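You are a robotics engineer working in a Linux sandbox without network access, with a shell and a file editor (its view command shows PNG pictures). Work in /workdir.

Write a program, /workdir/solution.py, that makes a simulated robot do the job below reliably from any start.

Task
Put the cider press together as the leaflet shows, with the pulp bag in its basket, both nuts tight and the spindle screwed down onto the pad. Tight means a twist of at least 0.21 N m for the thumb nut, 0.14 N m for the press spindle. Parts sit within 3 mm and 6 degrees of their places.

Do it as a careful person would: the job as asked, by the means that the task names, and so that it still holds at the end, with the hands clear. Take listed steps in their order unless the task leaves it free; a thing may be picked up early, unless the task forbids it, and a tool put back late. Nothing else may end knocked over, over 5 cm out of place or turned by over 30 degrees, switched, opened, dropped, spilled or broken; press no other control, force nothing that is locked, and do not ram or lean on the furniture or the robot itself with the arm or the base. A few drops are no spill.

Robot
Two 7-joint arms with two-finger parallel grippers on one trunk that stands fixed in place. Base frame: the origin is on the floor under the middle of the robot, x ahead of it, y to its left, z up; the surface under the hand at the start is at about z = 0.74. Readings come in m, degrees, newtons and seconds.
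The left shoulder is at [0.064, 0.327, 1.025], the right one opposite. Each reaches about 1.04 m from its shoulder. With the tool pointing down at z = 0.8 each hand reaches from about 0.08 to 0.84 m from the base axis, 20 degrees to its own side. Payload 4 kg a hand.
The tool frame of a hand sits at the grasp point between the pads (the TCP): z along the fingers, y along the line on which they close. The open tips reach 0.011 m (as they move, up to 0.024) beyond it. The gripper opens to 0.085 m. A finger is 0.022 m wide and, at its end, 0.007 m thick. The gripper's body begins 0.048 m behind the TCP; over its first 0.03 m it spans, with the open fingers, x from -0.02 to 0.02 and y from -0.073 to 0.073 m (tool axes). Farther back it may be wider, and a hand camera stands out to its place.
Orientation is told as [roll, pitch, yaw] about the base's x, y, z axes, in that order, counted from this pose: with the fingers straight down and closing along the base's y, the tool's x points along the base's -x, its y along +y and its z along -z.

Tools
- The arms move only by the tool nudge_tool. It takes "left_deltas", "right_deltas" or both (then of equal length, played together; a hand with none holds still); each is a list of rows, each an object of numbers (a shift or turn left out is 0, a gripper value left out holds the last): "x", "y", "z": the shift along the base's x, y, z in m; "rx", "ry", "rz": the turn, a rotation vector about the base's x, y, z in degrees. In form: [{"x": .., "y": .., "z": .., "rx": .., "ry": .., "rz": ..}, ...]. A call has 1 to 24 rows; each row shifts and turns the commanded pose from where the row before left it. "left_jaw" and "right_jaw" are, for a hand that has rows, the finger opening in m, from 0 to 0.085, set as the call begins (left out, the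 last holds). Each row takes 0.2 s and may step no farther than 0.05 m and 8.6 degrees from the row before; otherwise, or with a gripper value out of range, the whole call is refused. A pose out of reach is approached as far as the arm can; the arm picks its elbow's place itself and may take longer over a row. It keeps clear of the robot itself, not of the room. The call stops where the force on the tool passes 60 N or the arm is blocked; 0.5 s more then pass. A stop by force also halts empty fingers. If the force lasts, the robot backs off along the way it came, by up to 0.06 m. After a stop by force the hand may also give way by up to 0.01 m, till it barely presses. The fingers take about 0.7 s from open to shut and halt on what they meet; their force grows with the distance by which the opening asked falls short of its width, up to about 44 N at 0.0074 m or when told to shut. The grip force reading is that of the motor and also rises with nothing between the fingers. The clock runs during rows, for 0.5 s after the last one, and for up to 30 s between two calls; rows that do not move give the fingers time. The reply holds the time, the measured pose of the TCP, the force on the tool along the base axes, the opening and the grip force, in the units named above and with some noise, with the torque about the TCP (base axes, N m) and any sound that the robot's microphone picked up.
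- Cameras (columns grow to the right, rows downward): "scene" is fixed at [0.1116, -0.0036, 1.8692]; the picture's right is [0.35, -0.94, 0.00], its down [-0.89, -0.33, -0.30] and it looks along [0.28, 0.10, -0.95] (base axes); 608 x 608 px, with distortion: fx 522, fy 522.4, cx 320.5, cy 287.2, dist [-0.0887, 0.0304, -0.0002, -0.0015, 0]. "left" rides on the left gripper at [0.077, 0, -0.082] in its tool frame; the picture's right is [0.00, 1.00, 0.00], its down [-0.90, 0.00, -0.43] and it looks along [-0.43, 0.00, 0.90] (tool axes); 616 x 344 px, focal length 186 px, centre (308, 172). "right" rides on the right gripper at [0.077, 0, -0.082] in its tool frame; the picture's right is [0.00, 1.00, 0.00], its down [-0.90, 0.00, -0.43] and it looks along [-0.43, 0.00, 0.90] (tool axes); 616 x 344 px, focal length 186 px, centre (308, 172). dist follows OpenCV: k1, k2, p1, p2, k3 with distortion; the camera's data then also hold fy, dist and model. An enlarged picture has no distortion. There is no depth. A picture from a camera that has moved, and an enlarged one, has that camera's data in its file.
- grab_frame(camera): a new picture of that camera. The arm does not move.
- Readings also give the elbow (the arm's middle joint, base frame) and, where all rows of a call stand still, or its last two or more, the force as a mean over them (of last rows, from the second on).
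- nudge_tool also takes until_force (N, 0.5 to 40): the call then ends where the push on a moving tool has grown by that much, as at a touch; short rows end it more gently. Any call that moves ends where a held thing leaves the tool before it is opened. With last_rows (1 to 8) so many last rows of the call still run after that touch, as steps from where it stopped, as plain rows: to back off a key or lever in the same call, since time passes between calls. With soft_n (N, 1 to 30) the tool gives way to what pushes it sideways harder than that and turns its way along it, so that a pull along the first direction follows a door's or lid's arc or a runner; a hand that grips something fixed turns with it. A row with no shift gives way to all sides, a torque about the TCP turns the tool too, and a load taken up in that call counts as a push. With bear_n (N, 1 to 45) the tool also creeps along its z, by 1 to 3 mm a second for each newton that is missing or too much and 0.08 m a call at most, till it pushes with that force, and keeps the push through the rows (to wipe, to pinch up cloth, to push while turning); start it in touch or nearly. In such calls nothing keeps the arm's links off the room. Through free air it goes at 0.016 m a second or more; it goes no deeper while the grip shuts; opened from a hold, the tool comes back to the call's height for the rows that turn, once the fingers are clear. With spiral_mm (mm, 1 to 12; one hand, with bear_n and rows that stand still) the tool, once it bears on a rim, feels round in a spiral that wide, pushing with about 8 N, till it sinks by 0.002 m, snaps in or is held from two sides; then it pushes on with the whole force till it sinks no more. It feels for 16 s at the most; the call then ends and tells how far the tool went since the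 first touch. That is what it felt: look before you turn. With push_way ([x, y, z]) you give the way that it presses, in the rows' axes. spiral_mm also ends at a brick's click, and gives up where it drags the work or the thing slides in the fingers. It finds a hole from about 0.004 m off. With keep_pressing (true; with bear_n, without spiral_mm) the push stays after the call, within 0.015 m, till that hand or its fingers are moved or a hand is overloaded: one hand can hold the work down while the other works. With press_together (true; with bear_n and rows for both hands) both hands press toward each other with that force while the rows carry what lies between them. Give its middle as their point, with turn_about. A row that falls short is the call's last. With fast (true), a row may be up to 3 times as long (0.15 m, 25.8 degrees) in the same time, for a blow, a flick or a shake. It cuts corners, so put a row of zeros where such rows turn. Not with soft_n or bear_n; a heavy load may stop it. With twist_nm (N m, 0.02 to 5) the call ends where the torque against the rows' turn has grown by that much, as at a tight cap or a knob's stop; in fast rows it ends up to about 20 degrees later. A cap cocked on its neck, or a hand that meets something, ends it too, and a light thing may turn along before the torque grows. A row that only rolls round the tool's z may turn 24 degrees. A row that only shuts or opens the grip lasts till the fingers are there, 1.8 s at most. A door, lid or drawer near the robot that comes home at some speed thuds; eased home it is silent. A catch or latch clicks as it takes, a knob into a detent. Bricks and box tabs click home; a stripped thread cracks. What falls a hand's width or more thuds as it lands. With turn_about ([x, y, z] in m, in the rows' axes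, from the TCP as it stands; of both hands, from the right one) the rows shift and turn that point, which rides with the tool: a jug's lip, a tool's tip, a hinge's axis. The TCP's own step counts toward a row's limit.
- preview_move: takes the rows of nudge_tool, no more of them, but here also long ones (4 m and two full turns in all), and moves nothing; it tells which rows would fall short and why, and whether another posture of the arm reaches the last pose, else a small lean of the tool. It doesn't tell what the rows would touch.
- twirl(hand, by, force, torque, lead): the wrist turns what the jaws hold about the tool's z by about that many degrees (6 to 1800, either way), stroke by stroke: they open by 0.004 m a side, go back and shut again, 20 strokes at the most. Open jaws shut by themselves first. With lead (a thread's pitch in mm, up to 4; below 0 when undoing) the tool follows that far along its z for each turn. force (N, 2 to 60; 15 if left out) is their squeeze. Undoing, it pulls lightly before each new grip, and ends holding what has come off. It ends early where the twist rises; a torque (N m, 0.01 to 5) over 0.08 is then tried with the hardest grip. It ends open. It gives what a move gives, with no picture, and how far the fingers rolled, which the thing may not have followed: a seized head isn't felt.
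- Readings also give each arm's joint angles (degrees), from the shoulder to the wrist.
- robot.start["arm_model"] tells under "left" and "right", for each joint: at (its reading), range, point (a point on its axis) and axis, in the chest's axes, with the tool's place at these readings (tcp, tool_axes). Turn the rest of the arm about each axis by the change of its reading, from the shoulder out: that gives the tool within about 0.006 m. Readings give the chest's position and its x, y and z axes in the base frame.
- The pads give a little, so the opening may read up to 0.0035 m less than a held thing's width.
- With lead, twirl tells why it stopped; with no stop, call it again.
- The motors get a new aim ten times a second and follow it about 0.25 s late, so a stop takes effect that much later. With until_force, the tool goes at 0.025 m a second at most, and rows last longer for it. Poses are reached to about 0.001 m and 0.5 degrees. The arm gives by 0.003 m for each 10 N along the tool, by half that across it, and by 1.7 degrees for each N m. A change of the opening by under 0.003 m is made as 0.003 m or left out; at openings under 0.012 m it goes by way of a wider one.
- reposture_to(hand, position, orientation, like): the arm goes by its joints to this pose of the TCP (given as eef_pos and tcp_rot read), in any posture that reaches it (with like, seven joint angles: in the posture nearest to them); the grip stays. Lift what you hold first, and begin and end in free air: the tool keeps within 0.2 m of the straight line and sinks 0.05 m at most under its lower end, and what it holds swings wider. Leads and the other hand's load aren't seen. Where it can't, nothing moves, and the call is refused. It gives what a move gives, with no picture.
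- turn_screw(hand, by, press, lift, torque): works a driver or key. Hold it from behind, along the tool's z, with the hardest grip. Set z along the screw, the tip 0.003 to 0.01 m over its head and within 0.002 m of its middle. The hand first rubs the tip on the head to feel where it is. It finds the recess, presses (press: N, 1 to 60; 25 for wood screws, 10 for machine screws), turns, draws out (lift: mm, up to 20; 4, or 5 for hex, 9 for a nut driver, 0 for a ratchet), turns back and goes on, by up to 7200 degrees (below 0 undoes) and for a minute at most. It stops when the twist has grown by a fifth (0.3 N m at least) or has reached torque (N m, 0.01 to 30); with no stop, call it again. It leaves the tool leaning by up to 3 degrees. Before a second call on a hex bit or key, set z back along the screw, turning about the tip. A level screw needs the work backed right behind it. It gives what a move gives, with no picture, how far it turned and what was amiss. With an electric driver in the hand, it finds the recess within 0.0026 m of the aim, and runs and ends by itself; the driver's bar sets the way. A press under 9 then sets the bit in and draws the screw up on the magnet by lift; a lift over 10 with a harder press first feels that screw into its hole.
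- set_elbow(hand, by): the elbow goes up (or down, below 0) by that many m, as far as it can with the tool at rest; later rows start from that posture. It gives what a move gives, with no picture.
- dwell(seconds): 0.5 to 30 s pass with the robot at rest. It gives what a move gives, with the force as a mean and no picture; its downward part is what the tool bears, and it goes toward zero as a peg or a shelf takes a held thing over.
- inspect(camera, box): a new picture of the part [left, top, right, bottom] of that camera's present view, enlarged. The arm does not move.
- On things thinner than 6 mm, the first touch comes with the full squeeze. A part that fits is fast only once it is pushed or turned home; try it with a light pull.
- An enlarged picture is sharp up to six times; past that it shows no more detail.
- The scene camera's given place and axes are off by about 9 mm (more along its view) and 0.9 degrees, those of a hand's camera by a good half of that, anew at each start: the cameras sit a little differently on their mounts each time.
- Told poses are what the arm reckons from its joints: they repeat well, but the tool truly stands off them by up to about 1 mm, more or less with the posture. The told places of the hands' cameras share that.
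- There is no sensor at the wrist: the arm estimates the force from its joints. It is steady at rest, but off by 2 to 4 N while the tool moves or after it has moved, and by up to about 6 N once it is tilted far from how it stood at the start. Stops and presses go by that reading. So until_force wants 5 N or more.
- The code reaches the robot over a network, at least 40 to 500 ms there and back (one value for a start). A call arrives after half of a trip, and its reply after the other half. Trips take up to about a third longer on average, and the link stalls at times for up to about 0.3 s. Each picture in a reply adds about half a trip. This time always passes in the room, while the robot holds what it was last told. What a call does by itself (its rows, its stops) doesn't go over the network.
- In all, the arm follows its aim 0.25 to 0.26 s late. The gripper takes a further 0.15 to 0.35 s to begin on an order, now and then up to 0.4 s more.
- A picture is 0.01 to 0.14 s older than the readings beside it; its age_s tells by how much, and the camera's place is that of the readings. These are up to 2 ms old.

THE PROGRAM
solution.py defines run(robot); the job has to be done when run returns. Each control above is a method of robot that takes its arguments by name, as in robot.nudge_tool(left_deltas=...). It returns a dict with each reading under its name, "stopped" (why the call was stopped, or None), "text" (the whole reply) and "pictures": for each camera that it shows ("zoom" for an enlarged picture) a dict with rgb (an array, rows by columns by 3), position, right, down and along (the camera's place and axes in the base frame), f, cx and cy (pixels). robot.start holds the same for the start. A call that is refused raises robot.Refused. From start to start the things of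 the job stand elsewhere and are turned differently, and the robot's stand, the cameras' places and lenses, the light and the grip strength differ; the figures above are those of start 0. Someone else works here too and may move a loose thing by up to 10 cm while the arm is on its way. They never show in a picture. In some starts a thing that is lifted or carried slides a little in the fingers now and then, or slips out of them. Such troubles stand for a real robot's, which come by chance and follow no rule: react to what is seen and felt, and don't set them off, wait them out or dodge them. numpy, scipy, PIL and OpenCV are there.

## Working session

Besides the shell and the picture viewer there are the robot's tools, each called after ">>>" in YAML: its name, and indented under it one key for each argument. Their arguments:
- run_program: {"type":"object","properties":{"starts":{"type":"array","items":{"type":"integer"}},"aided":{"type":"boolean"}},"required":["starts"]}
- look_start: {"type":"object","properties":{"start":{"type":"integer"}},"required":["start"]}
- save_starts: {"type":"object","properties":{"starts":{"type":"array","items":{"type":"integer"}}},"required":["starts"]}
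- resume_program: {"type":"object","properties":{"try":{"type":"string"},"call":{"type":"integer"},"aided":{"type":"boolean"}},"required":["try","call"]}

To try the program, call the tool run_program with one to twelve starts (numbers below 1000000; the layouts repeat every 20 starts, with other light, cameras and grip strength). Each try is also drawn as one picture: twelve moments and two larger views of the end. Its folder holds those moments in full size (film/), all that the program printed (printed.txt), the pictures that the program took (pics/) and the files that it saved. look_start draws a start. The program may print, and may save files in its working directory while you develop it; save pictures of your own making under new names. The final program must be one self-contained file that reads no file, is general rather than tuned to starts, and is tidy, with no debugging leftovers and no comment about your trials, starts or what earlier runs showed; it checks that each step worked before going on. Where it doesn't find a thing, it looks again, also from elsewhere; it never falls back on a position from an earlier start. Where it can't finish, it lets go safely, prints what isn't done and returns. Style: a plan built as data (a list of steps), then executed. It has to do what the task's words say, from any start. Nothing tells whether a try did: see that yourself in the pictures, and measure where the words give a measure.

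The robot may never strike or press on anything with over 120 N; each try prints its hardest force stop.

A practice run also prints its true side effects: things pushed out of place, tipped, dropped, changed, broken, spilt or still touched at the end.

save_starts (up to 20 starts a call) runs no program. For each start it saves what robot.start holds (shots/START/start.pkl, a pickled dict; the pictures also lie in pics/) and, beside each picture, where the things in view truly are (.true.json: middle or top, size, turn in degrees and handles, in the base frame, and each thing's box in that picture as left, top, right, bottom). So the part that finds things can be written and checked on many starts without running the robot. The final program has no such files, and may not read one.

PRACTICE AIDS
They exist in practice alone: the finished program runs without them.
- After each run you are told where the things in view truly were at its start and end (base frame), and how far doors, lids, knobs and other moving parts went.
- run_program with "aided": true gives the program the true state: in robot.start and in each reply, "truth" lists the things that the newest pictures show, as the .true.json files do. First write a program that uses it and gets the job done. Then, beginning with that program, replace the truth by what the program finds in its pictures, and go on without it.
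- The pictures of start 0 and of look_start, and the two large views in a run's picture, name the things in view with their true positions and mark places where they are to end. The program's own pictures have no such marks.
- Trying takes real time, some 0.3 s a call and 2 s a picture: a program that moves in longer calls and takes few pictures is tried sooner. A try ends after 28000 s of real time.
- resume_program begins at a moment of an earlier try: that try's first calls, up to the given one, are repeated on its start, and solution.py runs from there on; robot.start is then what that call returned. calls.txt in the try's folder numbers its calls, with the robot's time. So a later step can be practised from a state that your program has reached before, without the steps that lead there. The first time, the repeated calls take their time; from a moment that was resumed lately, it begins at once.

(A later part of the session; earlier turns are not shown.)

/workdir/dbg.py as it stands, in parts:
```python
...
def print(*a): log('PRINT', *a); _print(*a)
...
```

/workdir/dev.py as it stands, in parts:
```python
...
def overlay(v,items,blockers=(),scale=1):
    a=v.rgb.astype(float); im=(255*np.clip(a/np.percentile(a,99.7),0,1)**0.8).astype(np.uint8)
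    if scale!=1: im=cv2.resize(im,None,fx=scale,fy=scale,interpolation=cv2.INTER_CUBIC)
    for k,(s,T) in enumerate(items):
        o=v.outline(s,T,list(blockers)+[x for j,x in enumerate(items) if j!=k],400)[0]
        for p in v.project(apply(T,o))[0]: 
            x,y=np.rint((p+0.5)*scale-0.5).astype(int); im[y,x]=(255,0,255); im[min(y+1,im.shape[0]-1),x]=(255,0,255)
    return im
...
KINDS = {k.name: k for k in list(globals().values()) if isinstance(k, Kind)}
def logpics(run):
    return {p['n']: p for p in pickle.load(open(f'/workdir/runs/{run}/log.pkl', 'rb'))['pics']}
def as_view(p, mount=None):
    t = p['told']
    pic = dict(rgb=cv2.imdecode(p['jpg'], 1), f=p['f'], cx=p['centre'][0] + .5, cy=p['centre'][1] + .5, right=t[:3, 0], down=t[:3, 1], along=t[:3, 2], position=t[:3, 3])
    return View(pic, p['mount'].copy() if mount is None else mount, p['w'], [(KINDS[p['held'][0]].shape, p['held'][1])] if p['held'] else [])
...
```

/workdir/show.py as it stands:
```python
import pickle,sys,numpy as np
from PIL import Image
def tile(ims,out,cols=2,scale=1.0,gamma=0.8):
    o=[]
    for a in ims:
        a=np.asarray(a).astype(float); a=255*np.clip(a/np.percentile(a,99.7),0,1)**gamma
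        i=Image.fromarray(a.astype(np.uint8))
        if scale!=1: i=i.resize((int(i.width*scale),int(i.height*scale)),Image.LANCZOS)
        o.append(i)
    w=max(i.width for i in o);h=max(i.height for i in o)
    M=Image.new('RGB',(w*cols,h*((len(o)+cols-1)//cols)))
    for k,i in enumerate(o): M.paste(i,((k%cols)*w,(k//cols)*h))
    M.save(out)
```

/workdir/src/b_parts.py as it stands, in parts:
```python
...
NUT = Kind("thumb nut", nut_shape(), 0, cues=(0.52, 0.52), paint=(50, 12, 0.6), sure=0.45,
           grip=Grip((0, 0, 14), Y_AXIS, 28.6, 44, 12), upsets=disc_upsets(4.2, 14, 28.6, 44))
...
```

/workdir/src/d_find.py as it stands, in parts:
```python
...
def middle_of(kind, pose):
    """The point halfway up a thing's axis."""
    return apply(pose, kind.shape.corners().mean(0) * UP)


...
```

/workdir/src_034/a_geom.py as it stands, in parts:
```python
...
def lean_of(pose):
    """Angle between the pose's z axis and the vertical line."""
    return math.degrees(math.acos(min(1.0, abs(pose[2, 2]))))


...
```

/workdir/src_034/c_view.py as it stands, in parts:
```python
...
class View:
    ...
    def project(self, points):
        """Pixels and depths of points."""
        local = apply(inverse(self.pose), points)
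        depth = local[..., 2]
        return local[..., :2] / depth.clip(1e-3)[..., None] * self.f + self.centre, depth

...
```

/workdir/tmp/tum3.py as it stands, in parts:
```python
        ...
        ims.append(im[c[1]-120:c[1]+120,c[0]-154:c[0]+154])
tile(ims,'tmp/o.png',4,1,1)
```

```bash
cd /workdir && cat > tmp/v7.py <<'E'
"""last look at a thing in several runs: RUN,kind[,k back]"""
from dev import *
ims=[]
for spec in sys.argv[1:]:
    run,name,*k=spec.split(','); Q=logpics(run); ns=list(Q); k=int(k[0]) if k else 3; P=[Q[n] for n in ns[-k:][:3]]; kind=KINDS[name.replace('_',' ')]
    T=[t for t in P[-1]['things'] if t[0]==kind.name]; t=max(T,key=lambda t:lean_of(t[1])+(kind is NUT)*(-1e3*np.linalg.norm(t[1][:2,3]-P[-1]['things'][0][1][:2,3])-1e3*(t[1][2,3]>0.9)))
    print(run,middle_of(kind,t[1]).round(3),round(lean_of(t[1])))
    for p in P:
        v=as_view(p); im=overlay(v,[(kind.shape,t[1])],(),2); c=np.clip(2*v.project(middle_of(kind,t[1]))[0],(200,130),(1232-200,688-130)).astype(int)
        ims.append(im[c[1]-130:c[1]+130,c[0]-200:c[0]+200])
tile(ims,'tmp/o.png',3,1,1)
E
./py tmp/v7.py 035_start123,thumb_nut 035_start126,stave 035_start127,spindle 035_start128,stave; ./S 035_start124 17 | grep -v -E 'guess|refine|fit' | head -24
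```

```text
035_start123 [0.516 0.089 0.754] 90
035_start126 [0.543 0.066 0.776] 47
035_start127 [0.523 0.089 0.778] 34
035_start128 [0.539 0.127 0.792] 90
STEP 17 start the second thumb nut on its thread after call 560 cpu 175
CHOOSE thumb nut right (0, 0, 14) yaw -165 lean 0 final 0.1s
LOCATE thumb nut [ 0.2 -0.4 0. 0. 0. 0. ] true-est [ 88.4 361.7 172. ] yaw 0 tilt 0 c [0.515, -0.049, 0.919] 0.1s
INDUCED thumb nut 14 of 23 [ 0.346 -0.176 0.848]
#570 r 1r[-5.7,16.7,29.1,0,0,7.8] jaw=0.044 p=[340.9 -160.1 902.4] e=[-0.7 0.3 0.7][0. -0. 0.1] F=[-2 2 0] Tz=0.05 w=44.0 q7=82 STOP= heard: thud
PRINT start the second thumb nut on its thread: the thumb nut slipped out of the fingers
SEEK thumb nut [ 0.302 -0.121 0.74 ] 0 0 true-est [213.2 72.1 172. ] yaw 0 tilt 0 c [0.515, -0.049, 0.919]
CHOOSE thumb nut left (0, 0, 14) yaw 45 lean 8 final 0.2s
#582 repost r p=[420.1 -450.2 1080. ] e=[0.1 -0.2 0. ][-0.1 0. -0.1] F=[0 2 0] Tz=0.13 w=85.2 q7=104
LOCATE thumb nut [ -1.9 -0.5 14. -10.6 179.7 0. ] true-est [215.1 72.6 172. ] yaw 0.2 tilt 0 c [0.515, -0.049, 0.919] 12.0s
CHOOSE thumb nut left (0, 0, 9.1) yaw 67 lean 38 ('stage', ([0.34 , 0.15 , 0.754]), 0) 21.8s
LOCATE thumb nut [ 0.1 -0.3 0. 0. -0. 14.8] true-est [215.1 72.9 172. ] yaw 0.1 tilt 0 c [0.515, -0.049, 0.919] 12.0s
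HOLD 0.4s [-0.1 -0. -0.9 -0. -0. -0. ] true-est [ 174.6 -198.6 133.4] yaw 0 tilt 0 c [0.515, -0.049, 0.919] PRIOR true-est [ 175. -198.9 134.1] yaw 0
LINEUP [0.1 0. 0.9 0. 0. 0. ] 0.5s
#606 l 5r[0,0,-11.0,0,0,0] uf=10 p=[345.7 146.9 767. ] e=[0.7 0.5 6.9][0.1 0.2 -0.2] F=[2 -1 -2] Tz=0.29 w=28.8 q7=-11 STOP=felt
LOWER True [0. 0.2 0.3]
CHOOSE thumb nut left (0, 0, 9.1) yaw 75 lean 52 ('stage', ([0.34 , 0.157 , 0.7543]), 90) 0.5s
LOCATE thumb nut [-0.1 1. 0.3 0.1 -0. 74.9] true-est [ 175.9 -199.6 172. ] yaw 0 tilt 0 c [0.515, -0.049, 0.919] 19.9s
#626 repost l p=[360.7 214.9 1132.2] e=[18.6 52.8 52.2][5.6 -10.5 7.4] F=[-1 -4 1] Tz=0.2 w=28.0 q7=62 STOP=stopped (left hand): the arm was blocked (forearm on something outside) stops so f
#627 repost l p=[358.7 214.1 1141.4] e=[-2. -0.8 9.2][-0.4 -0.1 -0.8] F=[0 -3 2] Tz=0.14 w=28.0 q7=63 STOP=stopped (left hand): the arm was blocked (forearm on something outside) hardest pre
#628 repost l p=[356.6 215.4 1149.1] e=[-2.1 1.3 7.7][-0. 0.2 -0.5] F=[0 -4 1] Tz=0.25 w=28.0 q7=63 STOP=stopped (left hand): the arm was blocked (forearm on something outside) hardest press
#629 l 24r[-5.0,-29.7,-329.5,8.6,47.4,175.5] p=[354.7 211.8 1148.1] e=[3.1 26.1 328.5][-18.8 -103.8 -141.1] F=[1 -2 1] Tz=0.03 w=28.0 q7=62 STOP=the arm was blocked (forearm on something out
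PRINT start the second thumb nut on its thread: the left arm was held up
#630 l 1r[0,0,0,0,0,0] p=[354.8 211.8 1148.2] e=[0.1 0. 0.1][0. 0. 0.] F=[1 -2 1] Tz=0.03 w=28.0 q7=62 STOP= hardest press of base, trunk or arm so far: 66 N | stops so far: 4
```

View /workdir/tmp/o.png

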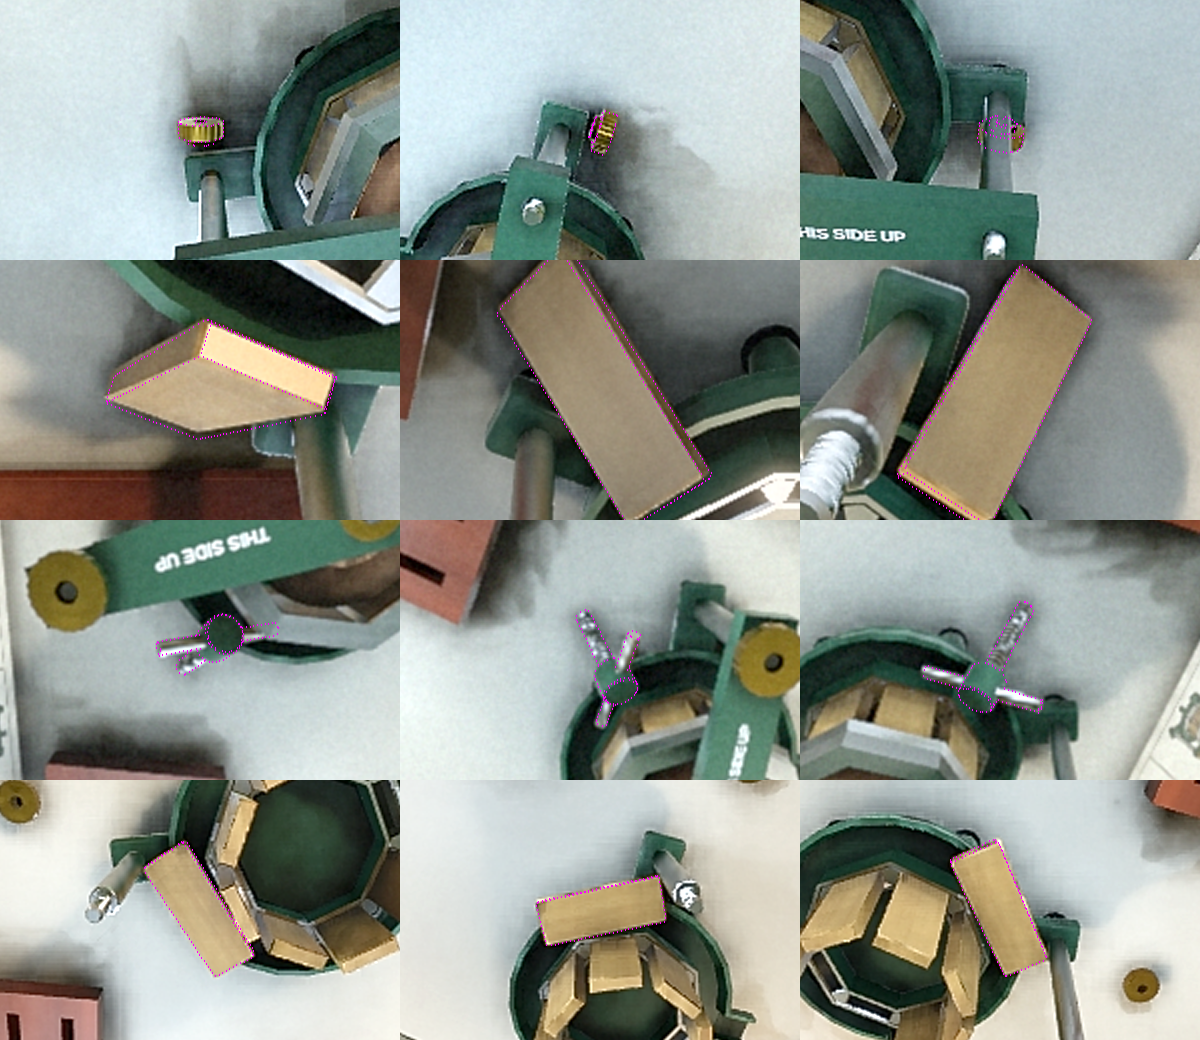

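```bash
cd /workdir && sed -n '/^#611 /,/^#631 /p' runs/035_start124/log.txt | grep -E '^#' | grep -v inspec | sed 's/nudge_ //; s/deltas=//; s/ t=[0-9.]*//; s/ Tz=[-0-9.]*//' | cut -c1-230; grep FOUND runs/035_start124/log.txt | cut -c1-60; cat runs/035_start124/calls.txt | sed -n '620,626p' | cut -c1-400
```

```text
#611 l 12r[-78.4,-274.2,-199.7,0.0,0.0,-3.5] jaw=0.085 p=[341.2 175.7 881.3] e=[-0.4 -0.1 1. ][-0.1 0.4 0.1] F=[1 0 0] w=85.2 q=[4 19 -30 122 14 42 50]
#613 l 14r[-26.2,-32.9,0.0,0.0,-0.0,110.0] jaw=0.085 p=[315.6 143.8 881.5] e=[0.2 0.8 1.2][-0.3 -0.1 0.2] F=[0 1 -1] w=85.2 q=[32 16 -5 124 2 40 -54]
#615 l 11r[24.3,9.8,2.4,-9.2,6.1,80.0] jaw=0.085 p=[339.8 154.2 883.6] e=[0.1 1.5 0.9][0.4 -0.1 0.3] F=[-1 -1 0] w=85.2 q=[30 14 8 128 -22 34 -101]
#617 l 24r[1.7,6.6,120.0,14.9,-31.1,-141.7] jaw=0.044 p=[341.1 159.3 1003.1] e=[-0.3 -0.1 0.4][-0.4 0.1 -0.1] F=[-1 0 2] w=44.0 q=[72 -20 40 137 9 26 8]
#618 l 17r[0.7,2.8,-214.6,-17.5,-4.6,-59.7] jaw=0.044 p=[341.8 162. 789.2] e=[-0.4 -0.2 1.1][-0.1 0.3 -0.2] F=[1 -5 2] w=44.0 q=[122 -85 108 126 46 38 69]
#619 l 1r[0.0,0.0,0.0,0.0,0.0,0.0] jaw=0.044 p=[341.8 162.1 789.7] e=[-0.4 -0.1 1.6][0.1 0.3 -0.2] F=[0 -5 2] w=44.0 q=[122 -84 108 126 46 38 69]
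#620 l 2r[0.0,0.0,-5.9,0.0,0.0,0.0] until_force=8 p=[341.8 161.9 783.5] e=[-0.4 -0.3 1.3][-0. 0.3 -0.2] F=[0 -6 1] w=44.0 q=[122 -85 109 126 46 38 69]
#621 l 5r[0.0,0.0,-17.5,0.0,0.0,0.0] until_force=8 p=[342.3 162.2 765.7] e=[0.1 0. 1. ][-0. 0.3 -0.1] F=[1 -4 1] w=44.0 q=[123 -87 112 125 48 37 70]
#622 l 1r[-0.1,-0.0,-0.8,0.0,-0.3,0.1] p=[342.4 161.9 764.7] e=[0.3 -0.2 0.8][0.1 0.6 -0.3] F=[0 -4 1] w=44.0 q=[123 -87 112 125 48 37 70]
#623 l 1r[0.0,0.0,0.0,0.0,0.0,0.0] jaw=0.0 p=[342.3 161.8 765. ] e=[0.2 -0.3 1.1][-0.1 0.3 -0.3] F=[0 -3 3] w=28.0 q=[122 -87 112 125 49 36 70]
#624 l 3r[0.0,0.0,30.0,0.0,0.0,0.0] p=[341.6 162.3 795. ] e=[-0.5 0.2 1.1][-0.1 0.2 -0.2] F=[-2 -4 0] w=28.0 q=[122 -84 108 126 45 38 69]
#625 l 12r[0.0,0.0,286.1,0.0,0.0,0.0] p=[341.4 161.9 1081.1] e=[-0.7 -0.2 1.1][-0. 0.2 -0.2] F=[0 -4 2] w=28.0 q=[116 -61 70 112 14 64 58]
#626 repost l p=[360.7 214.9 1132.2] e=[18.6 52.8 52.2][5.6 -10.5 7.4] F=[-1 -4 1] w=28.0 q=[102 -52 61 107 12 69 62] STOP=stopped (left hand): the arm was blocked (forearm on something outside) stops so far: 1
#627 repost l p=[358.7 214.1 1141.4] e=[-2. -0.8 9.2][-0.4 -0.1 -0.8] F=[0 -3 2] w=28.0 q=[102 -52 60 106 11 70 63] STOP=stopped (left hand): the arm was blocked (forearm on something outside) hardest press of base, trunk or arm s
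#628 repost l p=[356.6 215.4 1149.1] e=[-2.1 1.3 7.7][-0. 0.2 -0.5] F=[0 -4 1] w=28.0 q=[102 -51 60 105 10 72 63] STOP=stopped (left hand): the arm was blocked (forearm on something outside) hardest press of base, trunk or arm so 
#629 l 24r[-5.0,-29.7,-329.5,8.6,47.4,175.5] p=[354.7 211.8 1148.1] e=[3.1 26.1 328.5][-18.8 -103.8 -141.1] F=[1 -2 1] w=28.0 q=[102 -51 60 105 10 71 62] STOP=stopped in row 2 (left hand): the arm was blocked (forearm on something
#630 l 1r[0.0,0.0,0.0,0.0,0.0,0.0] p=[354.8 211.8 1148.2] e=[0.1 0. 0.1][0. 0. 0.] F=[1 -2 1] w=28.0 q=[102 -51 60 105 10 71 62] STOP= hardest press of base, trunk or arm so far: 66 N | stops so far: 4
#631 r 1r[0.0,0.0,0.0,0.0,0.0,0.0] p=[419.7 -450.2 1080.5] e=[-0.4 0. 0.5][0. 0. 0.] F=[-2 1 0] w=85.2 q=[-36 10 -21 89 4 81 105] STOP= hardest press of base, trunk or arm so far: 66 N | stops so far: 4
620 1331.4 s nudge_tool
621 1333.1 s nudge_tool
622 1334.0 s nudge_tool
623 1336.1 s nudge_tool
624 1337.4 s nudge_tool
625 1340.5 s nudge_tool
626 1342.4 s reposture_to
```

View /workdir/runs/035_start124/film.png

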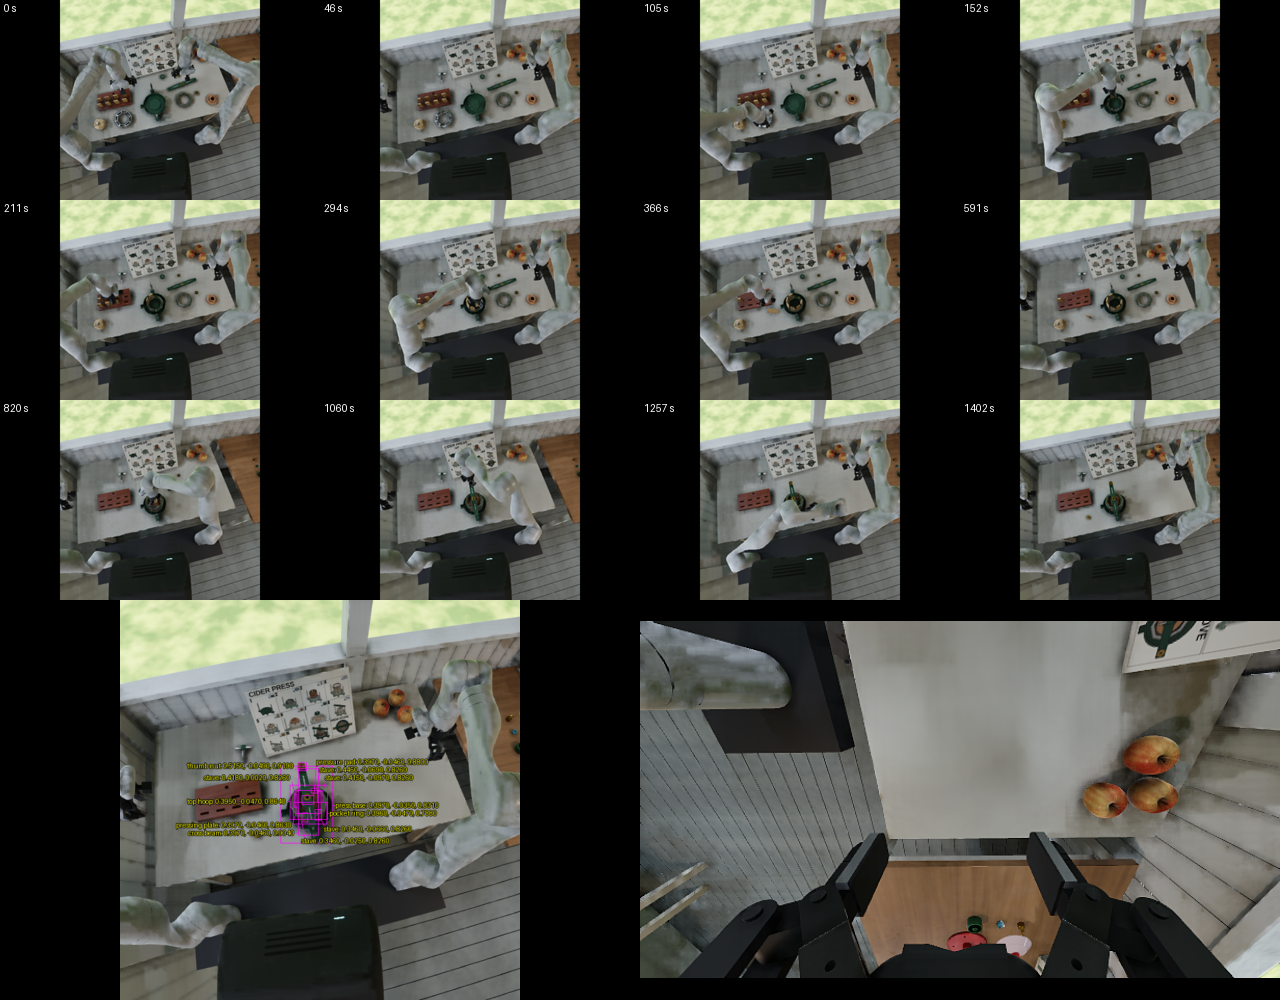

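```bash
cd /workdir && ls && wc -l src/* && cat src/e_arm.py
```

```text
L
S
body.py
build.py
calib_sift.py
dbg.py
dev.py
ed.py
explib.py
explib2.py
mont.py
pics
py
runs
shots
show.py
solution.py
src
src_026
src_029
src_032
src_033
src_034
start0
tmp
   167 src/a_geom.py
   279 src/b_parts.py
   228 src/c_view.py
   361 src/d_find.py
   335 src/e_arm.py
   612 src/f_work.py
    43 src/g_plan.py
    11 src/z_main.py
  2036 total
# ---------------------------------------------------------------- arms

FIRM_TWIST = 0.3                        # N m, well above what the task calls tight


class Setback(Exception):
    """A step did not go as it should; it may be tried again."""


class Missing(Setback):
    """A thing has to be looked for again."""
    complaint = "is not where it should be"

    def __init__(self, thing):
        super().__init__(f"the {thing.kind.name} {self.complaint}")
        self.thing = thing


class Dropped(Missing):
    complaint = "slipped out of the fingers"


class Awkward(Missing):
    complaint = "cannot be taken as it lies"


def tool_pose(position, yaw, pitch=0.0):
    """The tool pointing down, its fingers swung away from its camera by pitch, then turned by yaw."""
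    return frame(position, turn([0, -pitch, 0]) @ TOOL_DOWN, yaw)


def drawn_back(tool):
    """Where a hand goes after letting go, before it rises: one that leans far must back away."""
    return shifted(tool, -0.04 * unit(tool[:3, 2] * [1, 1, 0.3])) if lean_of(tool) > 30 else tool


def swung(tool, axis, yaws):
    """A tool pose turned by these angles about the vertical through another pose."""
    return [frame(axis[:3, 3], yaw=yaw) @ frame(-axis[:3, 3]) @ tool for yaw in yaws]


def spin_of(start, goal):
    """The turn about the vertical from one pose to another."""
    change = Rotation.from_matrix(goal[:3, :3] @ start[:3, :3].T).as_quat()
    return wrap(2 * math.degrees(math.atan2(change[2], change[3])))


def between(start, goal, laps=0, step=0.04, angle=8.0):
    """Poses from start to goal on a straight line, with so many extra turns about the vertical."""
    spin = spin_of(start, goal) + 360 * laps
    swing = rotvec(turn([0, 0, -spin]) @ goal[:3, :3] @ start[:3, :3].T)
    shift = goal[:3, 3] - start[:3, 3]
    count = max(1, math.ceil(np.linalg.norm(shift) / step), math.ceil(math.hypot(spin, *swing) / angle))
    return [frame(start[:3, 3] + shift * s, turn(swing * s) @ start[:3, :3], spin * s)
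            for s in np.arange(1, count + 1) / count]


class Linkage:
    """The joints of one arm."""

    def __init__(self, model, chest):
        self.zero, self.limits = np.array(model["at"]), np.array(model["range"]) + [2, -2]
        self.limits[3, 0] = 12          # with a straight elbow the arm follows a path badly
        self.limits[4] = -130, 130      # beyond this the wrist has flipped over
        self.easy = self.limits + np.outer((5, 5, 5, 2, 60, 3, 20), (1, -1))
        self.easy[5, 0] = -30           # bent back farther, the wrist tends to flip on its way out
        self.points = apply(chest, model["point"])
        self.axes = unit(np.array(model["axis"]) @ chest[:3, :3].T)
        self.tool = chest @ frame(model["tcp"], Rotation.from_matrix(np.array(model["tool_axes"]).T).as_matrix())
        self.wrist = apply(inverse(self.tool), self.points[5])
        bent = [self.forward(np.r_[self.zero[:3], elbow, self.zero[4:]])[1] for elbow in self.easy[3, ::-1]]
        self.span = [np.linalg.norm(points[5] - points[1]) for points in bent]

    def spans(self, pose):
        """Whether the wrist of a tool pose is neither too near the shoulder nor too far from it."""
        return self.span[0] < np.linalg.norm(apply(pose, self.wrist) - self.points[1]) < self.span[1]

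    def forward(self, joints):
        """Tool pose, and the joints' points and axes."""
        chain, points, axes = np.eye(4), [], []
        for point, axis, spin in zip(self.points, self.axes, turn(self.axes * (joints - self.zero)[:, None])):
            points.append(apply(chain, point))
            axes.append(chain[:3, :3] @ axis)
            chain = chain @ frame(point - spin @ point, spin)
        return chain @ self.tool, np.array(points), np.array(axes)

    def solve(self, goal, joints, swivel=None, rounds=12):
        """Joints near the given ones that reach the goal, or None; swivel sets the third joint."""
        joints = np.array(joints, float)
        for _ in range(rounds):
            pose, points, axes = self.forward(joints)
            error = np.r_[goal[:3, 3] - pose[:3, 3], 0.3 * np.radians(rotvec(goal[:3, :3] @ pose[:3, :3].T))]
            jacobian = np.r_[np.cross(axes, pose[:3, 3] - points).T, 0.3 * axes.T]
            if swivel is not None:
                error = np.r_[error, 0.1 * math.radians(swivel - joints[2])]
                jacobian = np.r_[jacobian, 0.1 * np.eye(7)[2:3]]
            if np.linalg.norm(error) < 1e-3:
                return joints
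            change = jacobian.T @ np.linalg.solve(jacobian @ jacobian.T + 1e-4 * np.eye(len(error)), error)
            joints += np.degrees(change * min(1.0, 0.5 / np.abs(change).max()))
        return None

    def follows(self, path, joints, limits, room):
        """Whether the arm can go along a path within these limits, its forearm clear of the room."""
        for pose in path:
            joints = self.solve(pose, joints)
            if joints is None or (joints < limits[:, 0]).any() or (joints > limits[:, 1]).any():
                return False
            points = self.forward(joints)[1]
            if room.gap(room.vast, np.eye(4), np.linspace(points[3], points[5], 6)) < 0.06:
                return False
        return True


class Arm:
    """One arm with its hand and camera."""

    def __init__(self, robot, side, scene):
        self.robot, self.side, self.scene = robot, side, scene
        self.sign = 1 if side == "left" else -1
        start = robot.start
        chest = frame(start["chest position"], np.array(start["chest axes"]).T)
        self.linkage = Linkage(start["arm_model"][side], chest)
        self.shoulder = self.linkage.points[1]
        self.home = tool_pose([0.42, 0.45 * self.sign, 1.08], 90 * self.sign)
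        self.home_joints = self.linkage.solve(self.home, [-35, 12, -25, 88, 5, 80, 100], -25, 60)
        self.mount, self.calibrated = np.eye(4), False
        self.offset = start[side + "_eef_pos"] - View(start["pictures"][side], self.mount, 0.085).tool[:3, 3]
        self.held, self.hold, self.grip, self.held_width = None, None, None, 0.0
        self.note(start)
        self.aim = self.pose

    def note(self, reply):
        """Take in the readings of a reply."""
        def reading(name):
            return np.array(reply[f"{self.side}_{name}"])
        rotation = Rotation.from_euler("xyz", reading("tcp_rot"), degrees=True).as_matrix() @ TOOL_DOWN
        self.pose = frame(reading("eef_pos") - self.offset, rotation)
        self.joints, self.opening = reading("joint angles"), float(reading("gripper_width"))
        self.reply = reply
        if self.held:
            self.held.pose = self.pose @ self.hold
            if self.opening < self.held_width - 0.004:
                lost, self.held = self.held, None
                lost.held = False
                self.aim = self.pose
                raise Dropped(lost)

    def error(self, goal):
        """The shift (m) and the turn (degrees) that are missing to a pose."""
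        return goal[:3, 3] - self.pose[:3, 3], rotvec(goal[:3, :3] @ self.pose[:3, :3].T)

    def play(self, path, opening=None, **options):
        """Run along these poses; False if the arm was stopped or fell short."""
        if opening is not None and not self.held:
            options[self.side + "_jaw"] = float(opening)
        for first in range(0, len(path), 24):
            rows = []
            for pose in path[first:first + 24]:
                step = np.r_[pose[:3, 3] - self.aim[:3, 3], rotvec(pose[:3, :3] @ self.aim[:3, :3].T)]
                rows.append(dict(zip(("x", "y", "z", "rx", "ry", "rz"), step.tolist())))
                self.aim = pose
            self.note(self.robot.nudge_tool(**{self.side + "_deltas": rows}, **options))
            shift, spin = self.error(self.aim)
            if self.reply["stopped"] or np.linalg.norm(shift) > 0.012 or np.linalg.norm(spin) > 4:
                self.aim = self.pose
                return False
        return True

    def glide(self, goal, opening=None, step=0.02):
        """Go straight to a pose through free air."""
        if not self.play(between(self.aim, goal, step=step), opening):
            raise Setback(f"the {self.side} arm was held up")

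    def settle(self, goal):
        """Take out what is left of the error to a pose."""
        for count in range(4):
            shift, spin = self.error(goal)
            slack = 1 + count / 3
            if np.linalg.norm(shift * [1, 1, 0.4]) < 0.0004 * slack and np.linalg.norm(spin) < 0.35 * slack:
                return
            self.glide(frame(self.aim[:3, 3] + 0.8 * shift, turn(0.8 * spin) @ self.aim[:3, :3]))

    def feel(self, goal, force=8, step=0.004, **options):
        """Go straight toward a pose until something is touched; True if something was."""
        return not self.play(between(self.aim, goal, step=step), until_force=force, **options)

    def jaws(self, opening):
        """Open or shut the fingers while the hand stays."""
        self.play([self.aim], opening)

    def twirl(self, thread):
        """Turn what stands between the fingers down its thread, two turns at the most; True if it resists."""
        self.note(self.robot.twirl(hand=self.side, by=720, force=15, torque=thread.torque, lead=thread.pitch))
        self.aim = self.pose
        return bool(self.reply["stopped"])

    def twist(self, angle):
        """Turn the hand slowly, by this angle at the most; True if it meets a firm twist."""
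        self.play([self.aim @ frame(yaw=yaw) for yaw in range(2, angle + 1, 2)], twist_nm=FIRM_TWIST)
        return "torque grew" in (self.reply["stopped"] or "")

    def wrench(self):
        """Turn what stands between the fingers a little with the hardest grip; True if it resists."""
        self.jaws(0.0)
        return self.twist(48)

    def crank(self):
        """Go down beside a spindle's bar and push it round with open fingers; True if it resists."""
        top = self.aim
        for yaw in (0, -75):
            self.glide(top @ frame(yaw=yaw), 0.052)
            if not self.feel(raised(self.aim, -0.016)):
                resisted = self.twist(192)
                clear = self.aim @ frame(yaw=-10)
                self.play(between(self.aim, clear))     # ends early where the bar springs off a finger
                self.glide(clear)
                return resisted
            self.glide(at_height(self.aim, top[2, 3]))
        return False

    def dots(self, opening):
        """Points on the hand and on what it holds."""
        load = [apply(self.hold, self.held.kind.dots)] if self.held else []
        return np.concatenate([*hand_dots(round(opening, 3)), *load])

    def route(self, goal, opening=0.0):
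        """A path to a pose over all that is in the way, or None; what the hand holds is kept low."""
        start, room = self.aim, self.scene.room()
        dots = self.dots(self.opening if self.held else max(self.opening, opening))
        ends = np.array([start[2, 3], goal[2, 3]])
        wrist = self.joints[6] + self.wrist_turn(start, goal)
        for laps in (n for n in (0, 1, -1) if abs(wrist - 360 * self.sign * n) < 200):
            across = [start, *between(start, goal, laps, 0.03)]
            least = maximum_filter1d([room.least_height(pose, dots) for pose in across], 3)
            least[[0, -1]] = np.maximum(least[[0, -1]], ends)
            slopes = 0.035 * np.abs(np.arange(len(across)) - np.arange(len(across))[:, None])
            floors = [ends.min(), np.linspace(*ends, len(across)), ends.max() + 0.05, ends.max() + 0.12]
            for floor in floors if self.held else floors[1:] + floors[:1]:
                heights = (np.maximum(least, floor) - slopes).max(1)
                over = [at_height(pose, z) for pose, z in zip(across, heights)]
                path = (between(start, over[0], step=0.025) * bool(heights[0] > ends[0]) + over[1:]
                        + between(over[-1], goal, step=0.025) * bool(heights[-1] > ends[1]))
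                if self.linkage.follows(path, self.joints, self.linkage.limits, room):
                    return path
        return None

    def wrist_turn(self, start, goal):
        """About how far the last joint turns on the short way from one pose to another."""
        return self.sign * (wrap(self.bearing(goal) - self.bearing(start)) - spin_of(start, goal))

    def wrist_at(self, pose):
        """About where the last joint stands at a pose."""
        return wrap(self.home_joints[6] + self.wrist_turn(self.home, pose))

    def reaches(self, path):
        """Whether the arm can follow these poses in its usual posture, with room to spare."""
        if not all(map(self.linkage.spans, path)):
            return False
        laps = round(((self.home_joints[6] - self.wrist_at(path[0])) * self.sign - spin_of(self.home, path[0])) / 360)
        joints = self.home_joints
        for pose in between(self.home, path[0], laps, 0.15, 30):
            joints = self.linkage.solve(pose, joints)
            if joints is None:
                return False
        return self.linkage.follows(path, joints, self.linkage.easy, self.scene.room())

    def bearing(self, pose):
        """The direction from the shoulder to a pose."""
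        return math.degrees(math.atan2(*(pose[:3, 3] - self.shoulder)[1::-1]))

    def travel(self, goal, opening=None):
        """Go to a pose, clear of the things on the table."""
        path = self.route(goal, opening or 0.0)
        if path is None:
            self.go_home()
            path = self.route(goal, opening or 0.0)
        if path is None:
            raise Setback(f"the {self.side} arm finds no way")
        if not self.play(path, opening):
            raise Setback(f"the {self.side} arm was held up")

    def rise(self, least=0.0):
        """Lift the hand straight up, clear of what is round it."""
        self.play(between(self.aim, self.above(raised(self.aim, least)), step=0.015))
        if np.linalg.norm(self.error(self.aim)[0]) > 0.0013:
            self.aim = self.pose

    def above(self, pose, opening=None):
        """A pose, raised till the hand is well clear there."""
        dots = self.dots(self.opening if opening is None else opening)
        return at_height(pose, max(pose[2, 3], self.scene.room().least_height(pose, dots)))

    def go_home(self):
        """Go aside, and into the usual posture."""
        lifted = at_height(self.aim, max(self.aim[2, 3], self.home[2, 3]))
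        self.play(self.route(self.home) or between(self.aim, lifted, step=0.025))
        count = math.ceil((np.abs(self.joints - self.home_joints).max() - 12) / 50)
        for joints in np.linspace(self.joints, self.home_joints, count + 1)[1:]:
            pose = self.linkage.forward(joints)[0]
            position = at_height(pose, max(pose[2, 3], self.home[2, 3]))[:3, 3] + self.offset
            angles = Rotation.from_matrix(pose[:3, :3] @ TOOL_DOWN).as_euler("xyz", degrees=True)
            self.note(self.robot.reposture_to(hand=self.side, position=position.tolist(), orientation=angles.tolist(),
                                              like=joints.tolist()))
            self.aim = self.pose

    def window_on(self, points):
        """The part of the camera's view that holds these points."""
        local = apply(inverse(self.pose @ MOUNT @ self.mount), points)
        pixels = (local[:, :2] / local[:, 2:].clip(0.01) * FOCAL + FULL_VIEW / 2).clip(0, FULL_VIEW)
        half = FULL_VIEW / 2 * ((np.ptp(pixels, axis=0) + 20) / FULL_VIEW).max().clip(1 / 5, 1)
        middle = ((pixels.min(0) + pixels.max(0)) / 2).clip(half, FULL_VIEW - half)
        return [*(middle - half), *(middle + half)]

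    def picture(self, window=(0, 0, *FULL_VIEW)):
        """A picture of a part of the camera's view."""
        reply = self.robot.inspect(camera=self.side, box=[round(edge) for edge in window])
        load = [(self.held.kind.shape, self.hold)] if self.held else []
        return View(reply["pictures"]["zoom"], self.mount, self.opening, load)

    def look_at(self, shape, pose):
        """A close picture of a shape, with room for it to be a little off."""
        corners = apply(pose, shape.corners())
        return self.picture(self.window_on(np.concatenate([corners + shift for shift in (0.005, -0.005)])))

    def face(self, point, distance, yaw, best_pitch=0):
        """Bring the camera to look at a point; False if it cannot get there."""
        for pitch in dict.fromkeys((best_pitch, 0, 12, 24, -12, -24, 36, -36)):
            pose = tool_pose([0, 0, 0], yaw, pitch)
            pose = shifted(pose, point - apply(pose @ MOUNT, turn([12, 0, 0]) @ UP * distance))
            if self.above(pose, 0.085)[2, 3] <= pose[2, 3] + 0.002 and self.route(pose, 0.085):
                self.travel(pose, 0.085)
                return True
        return False
```

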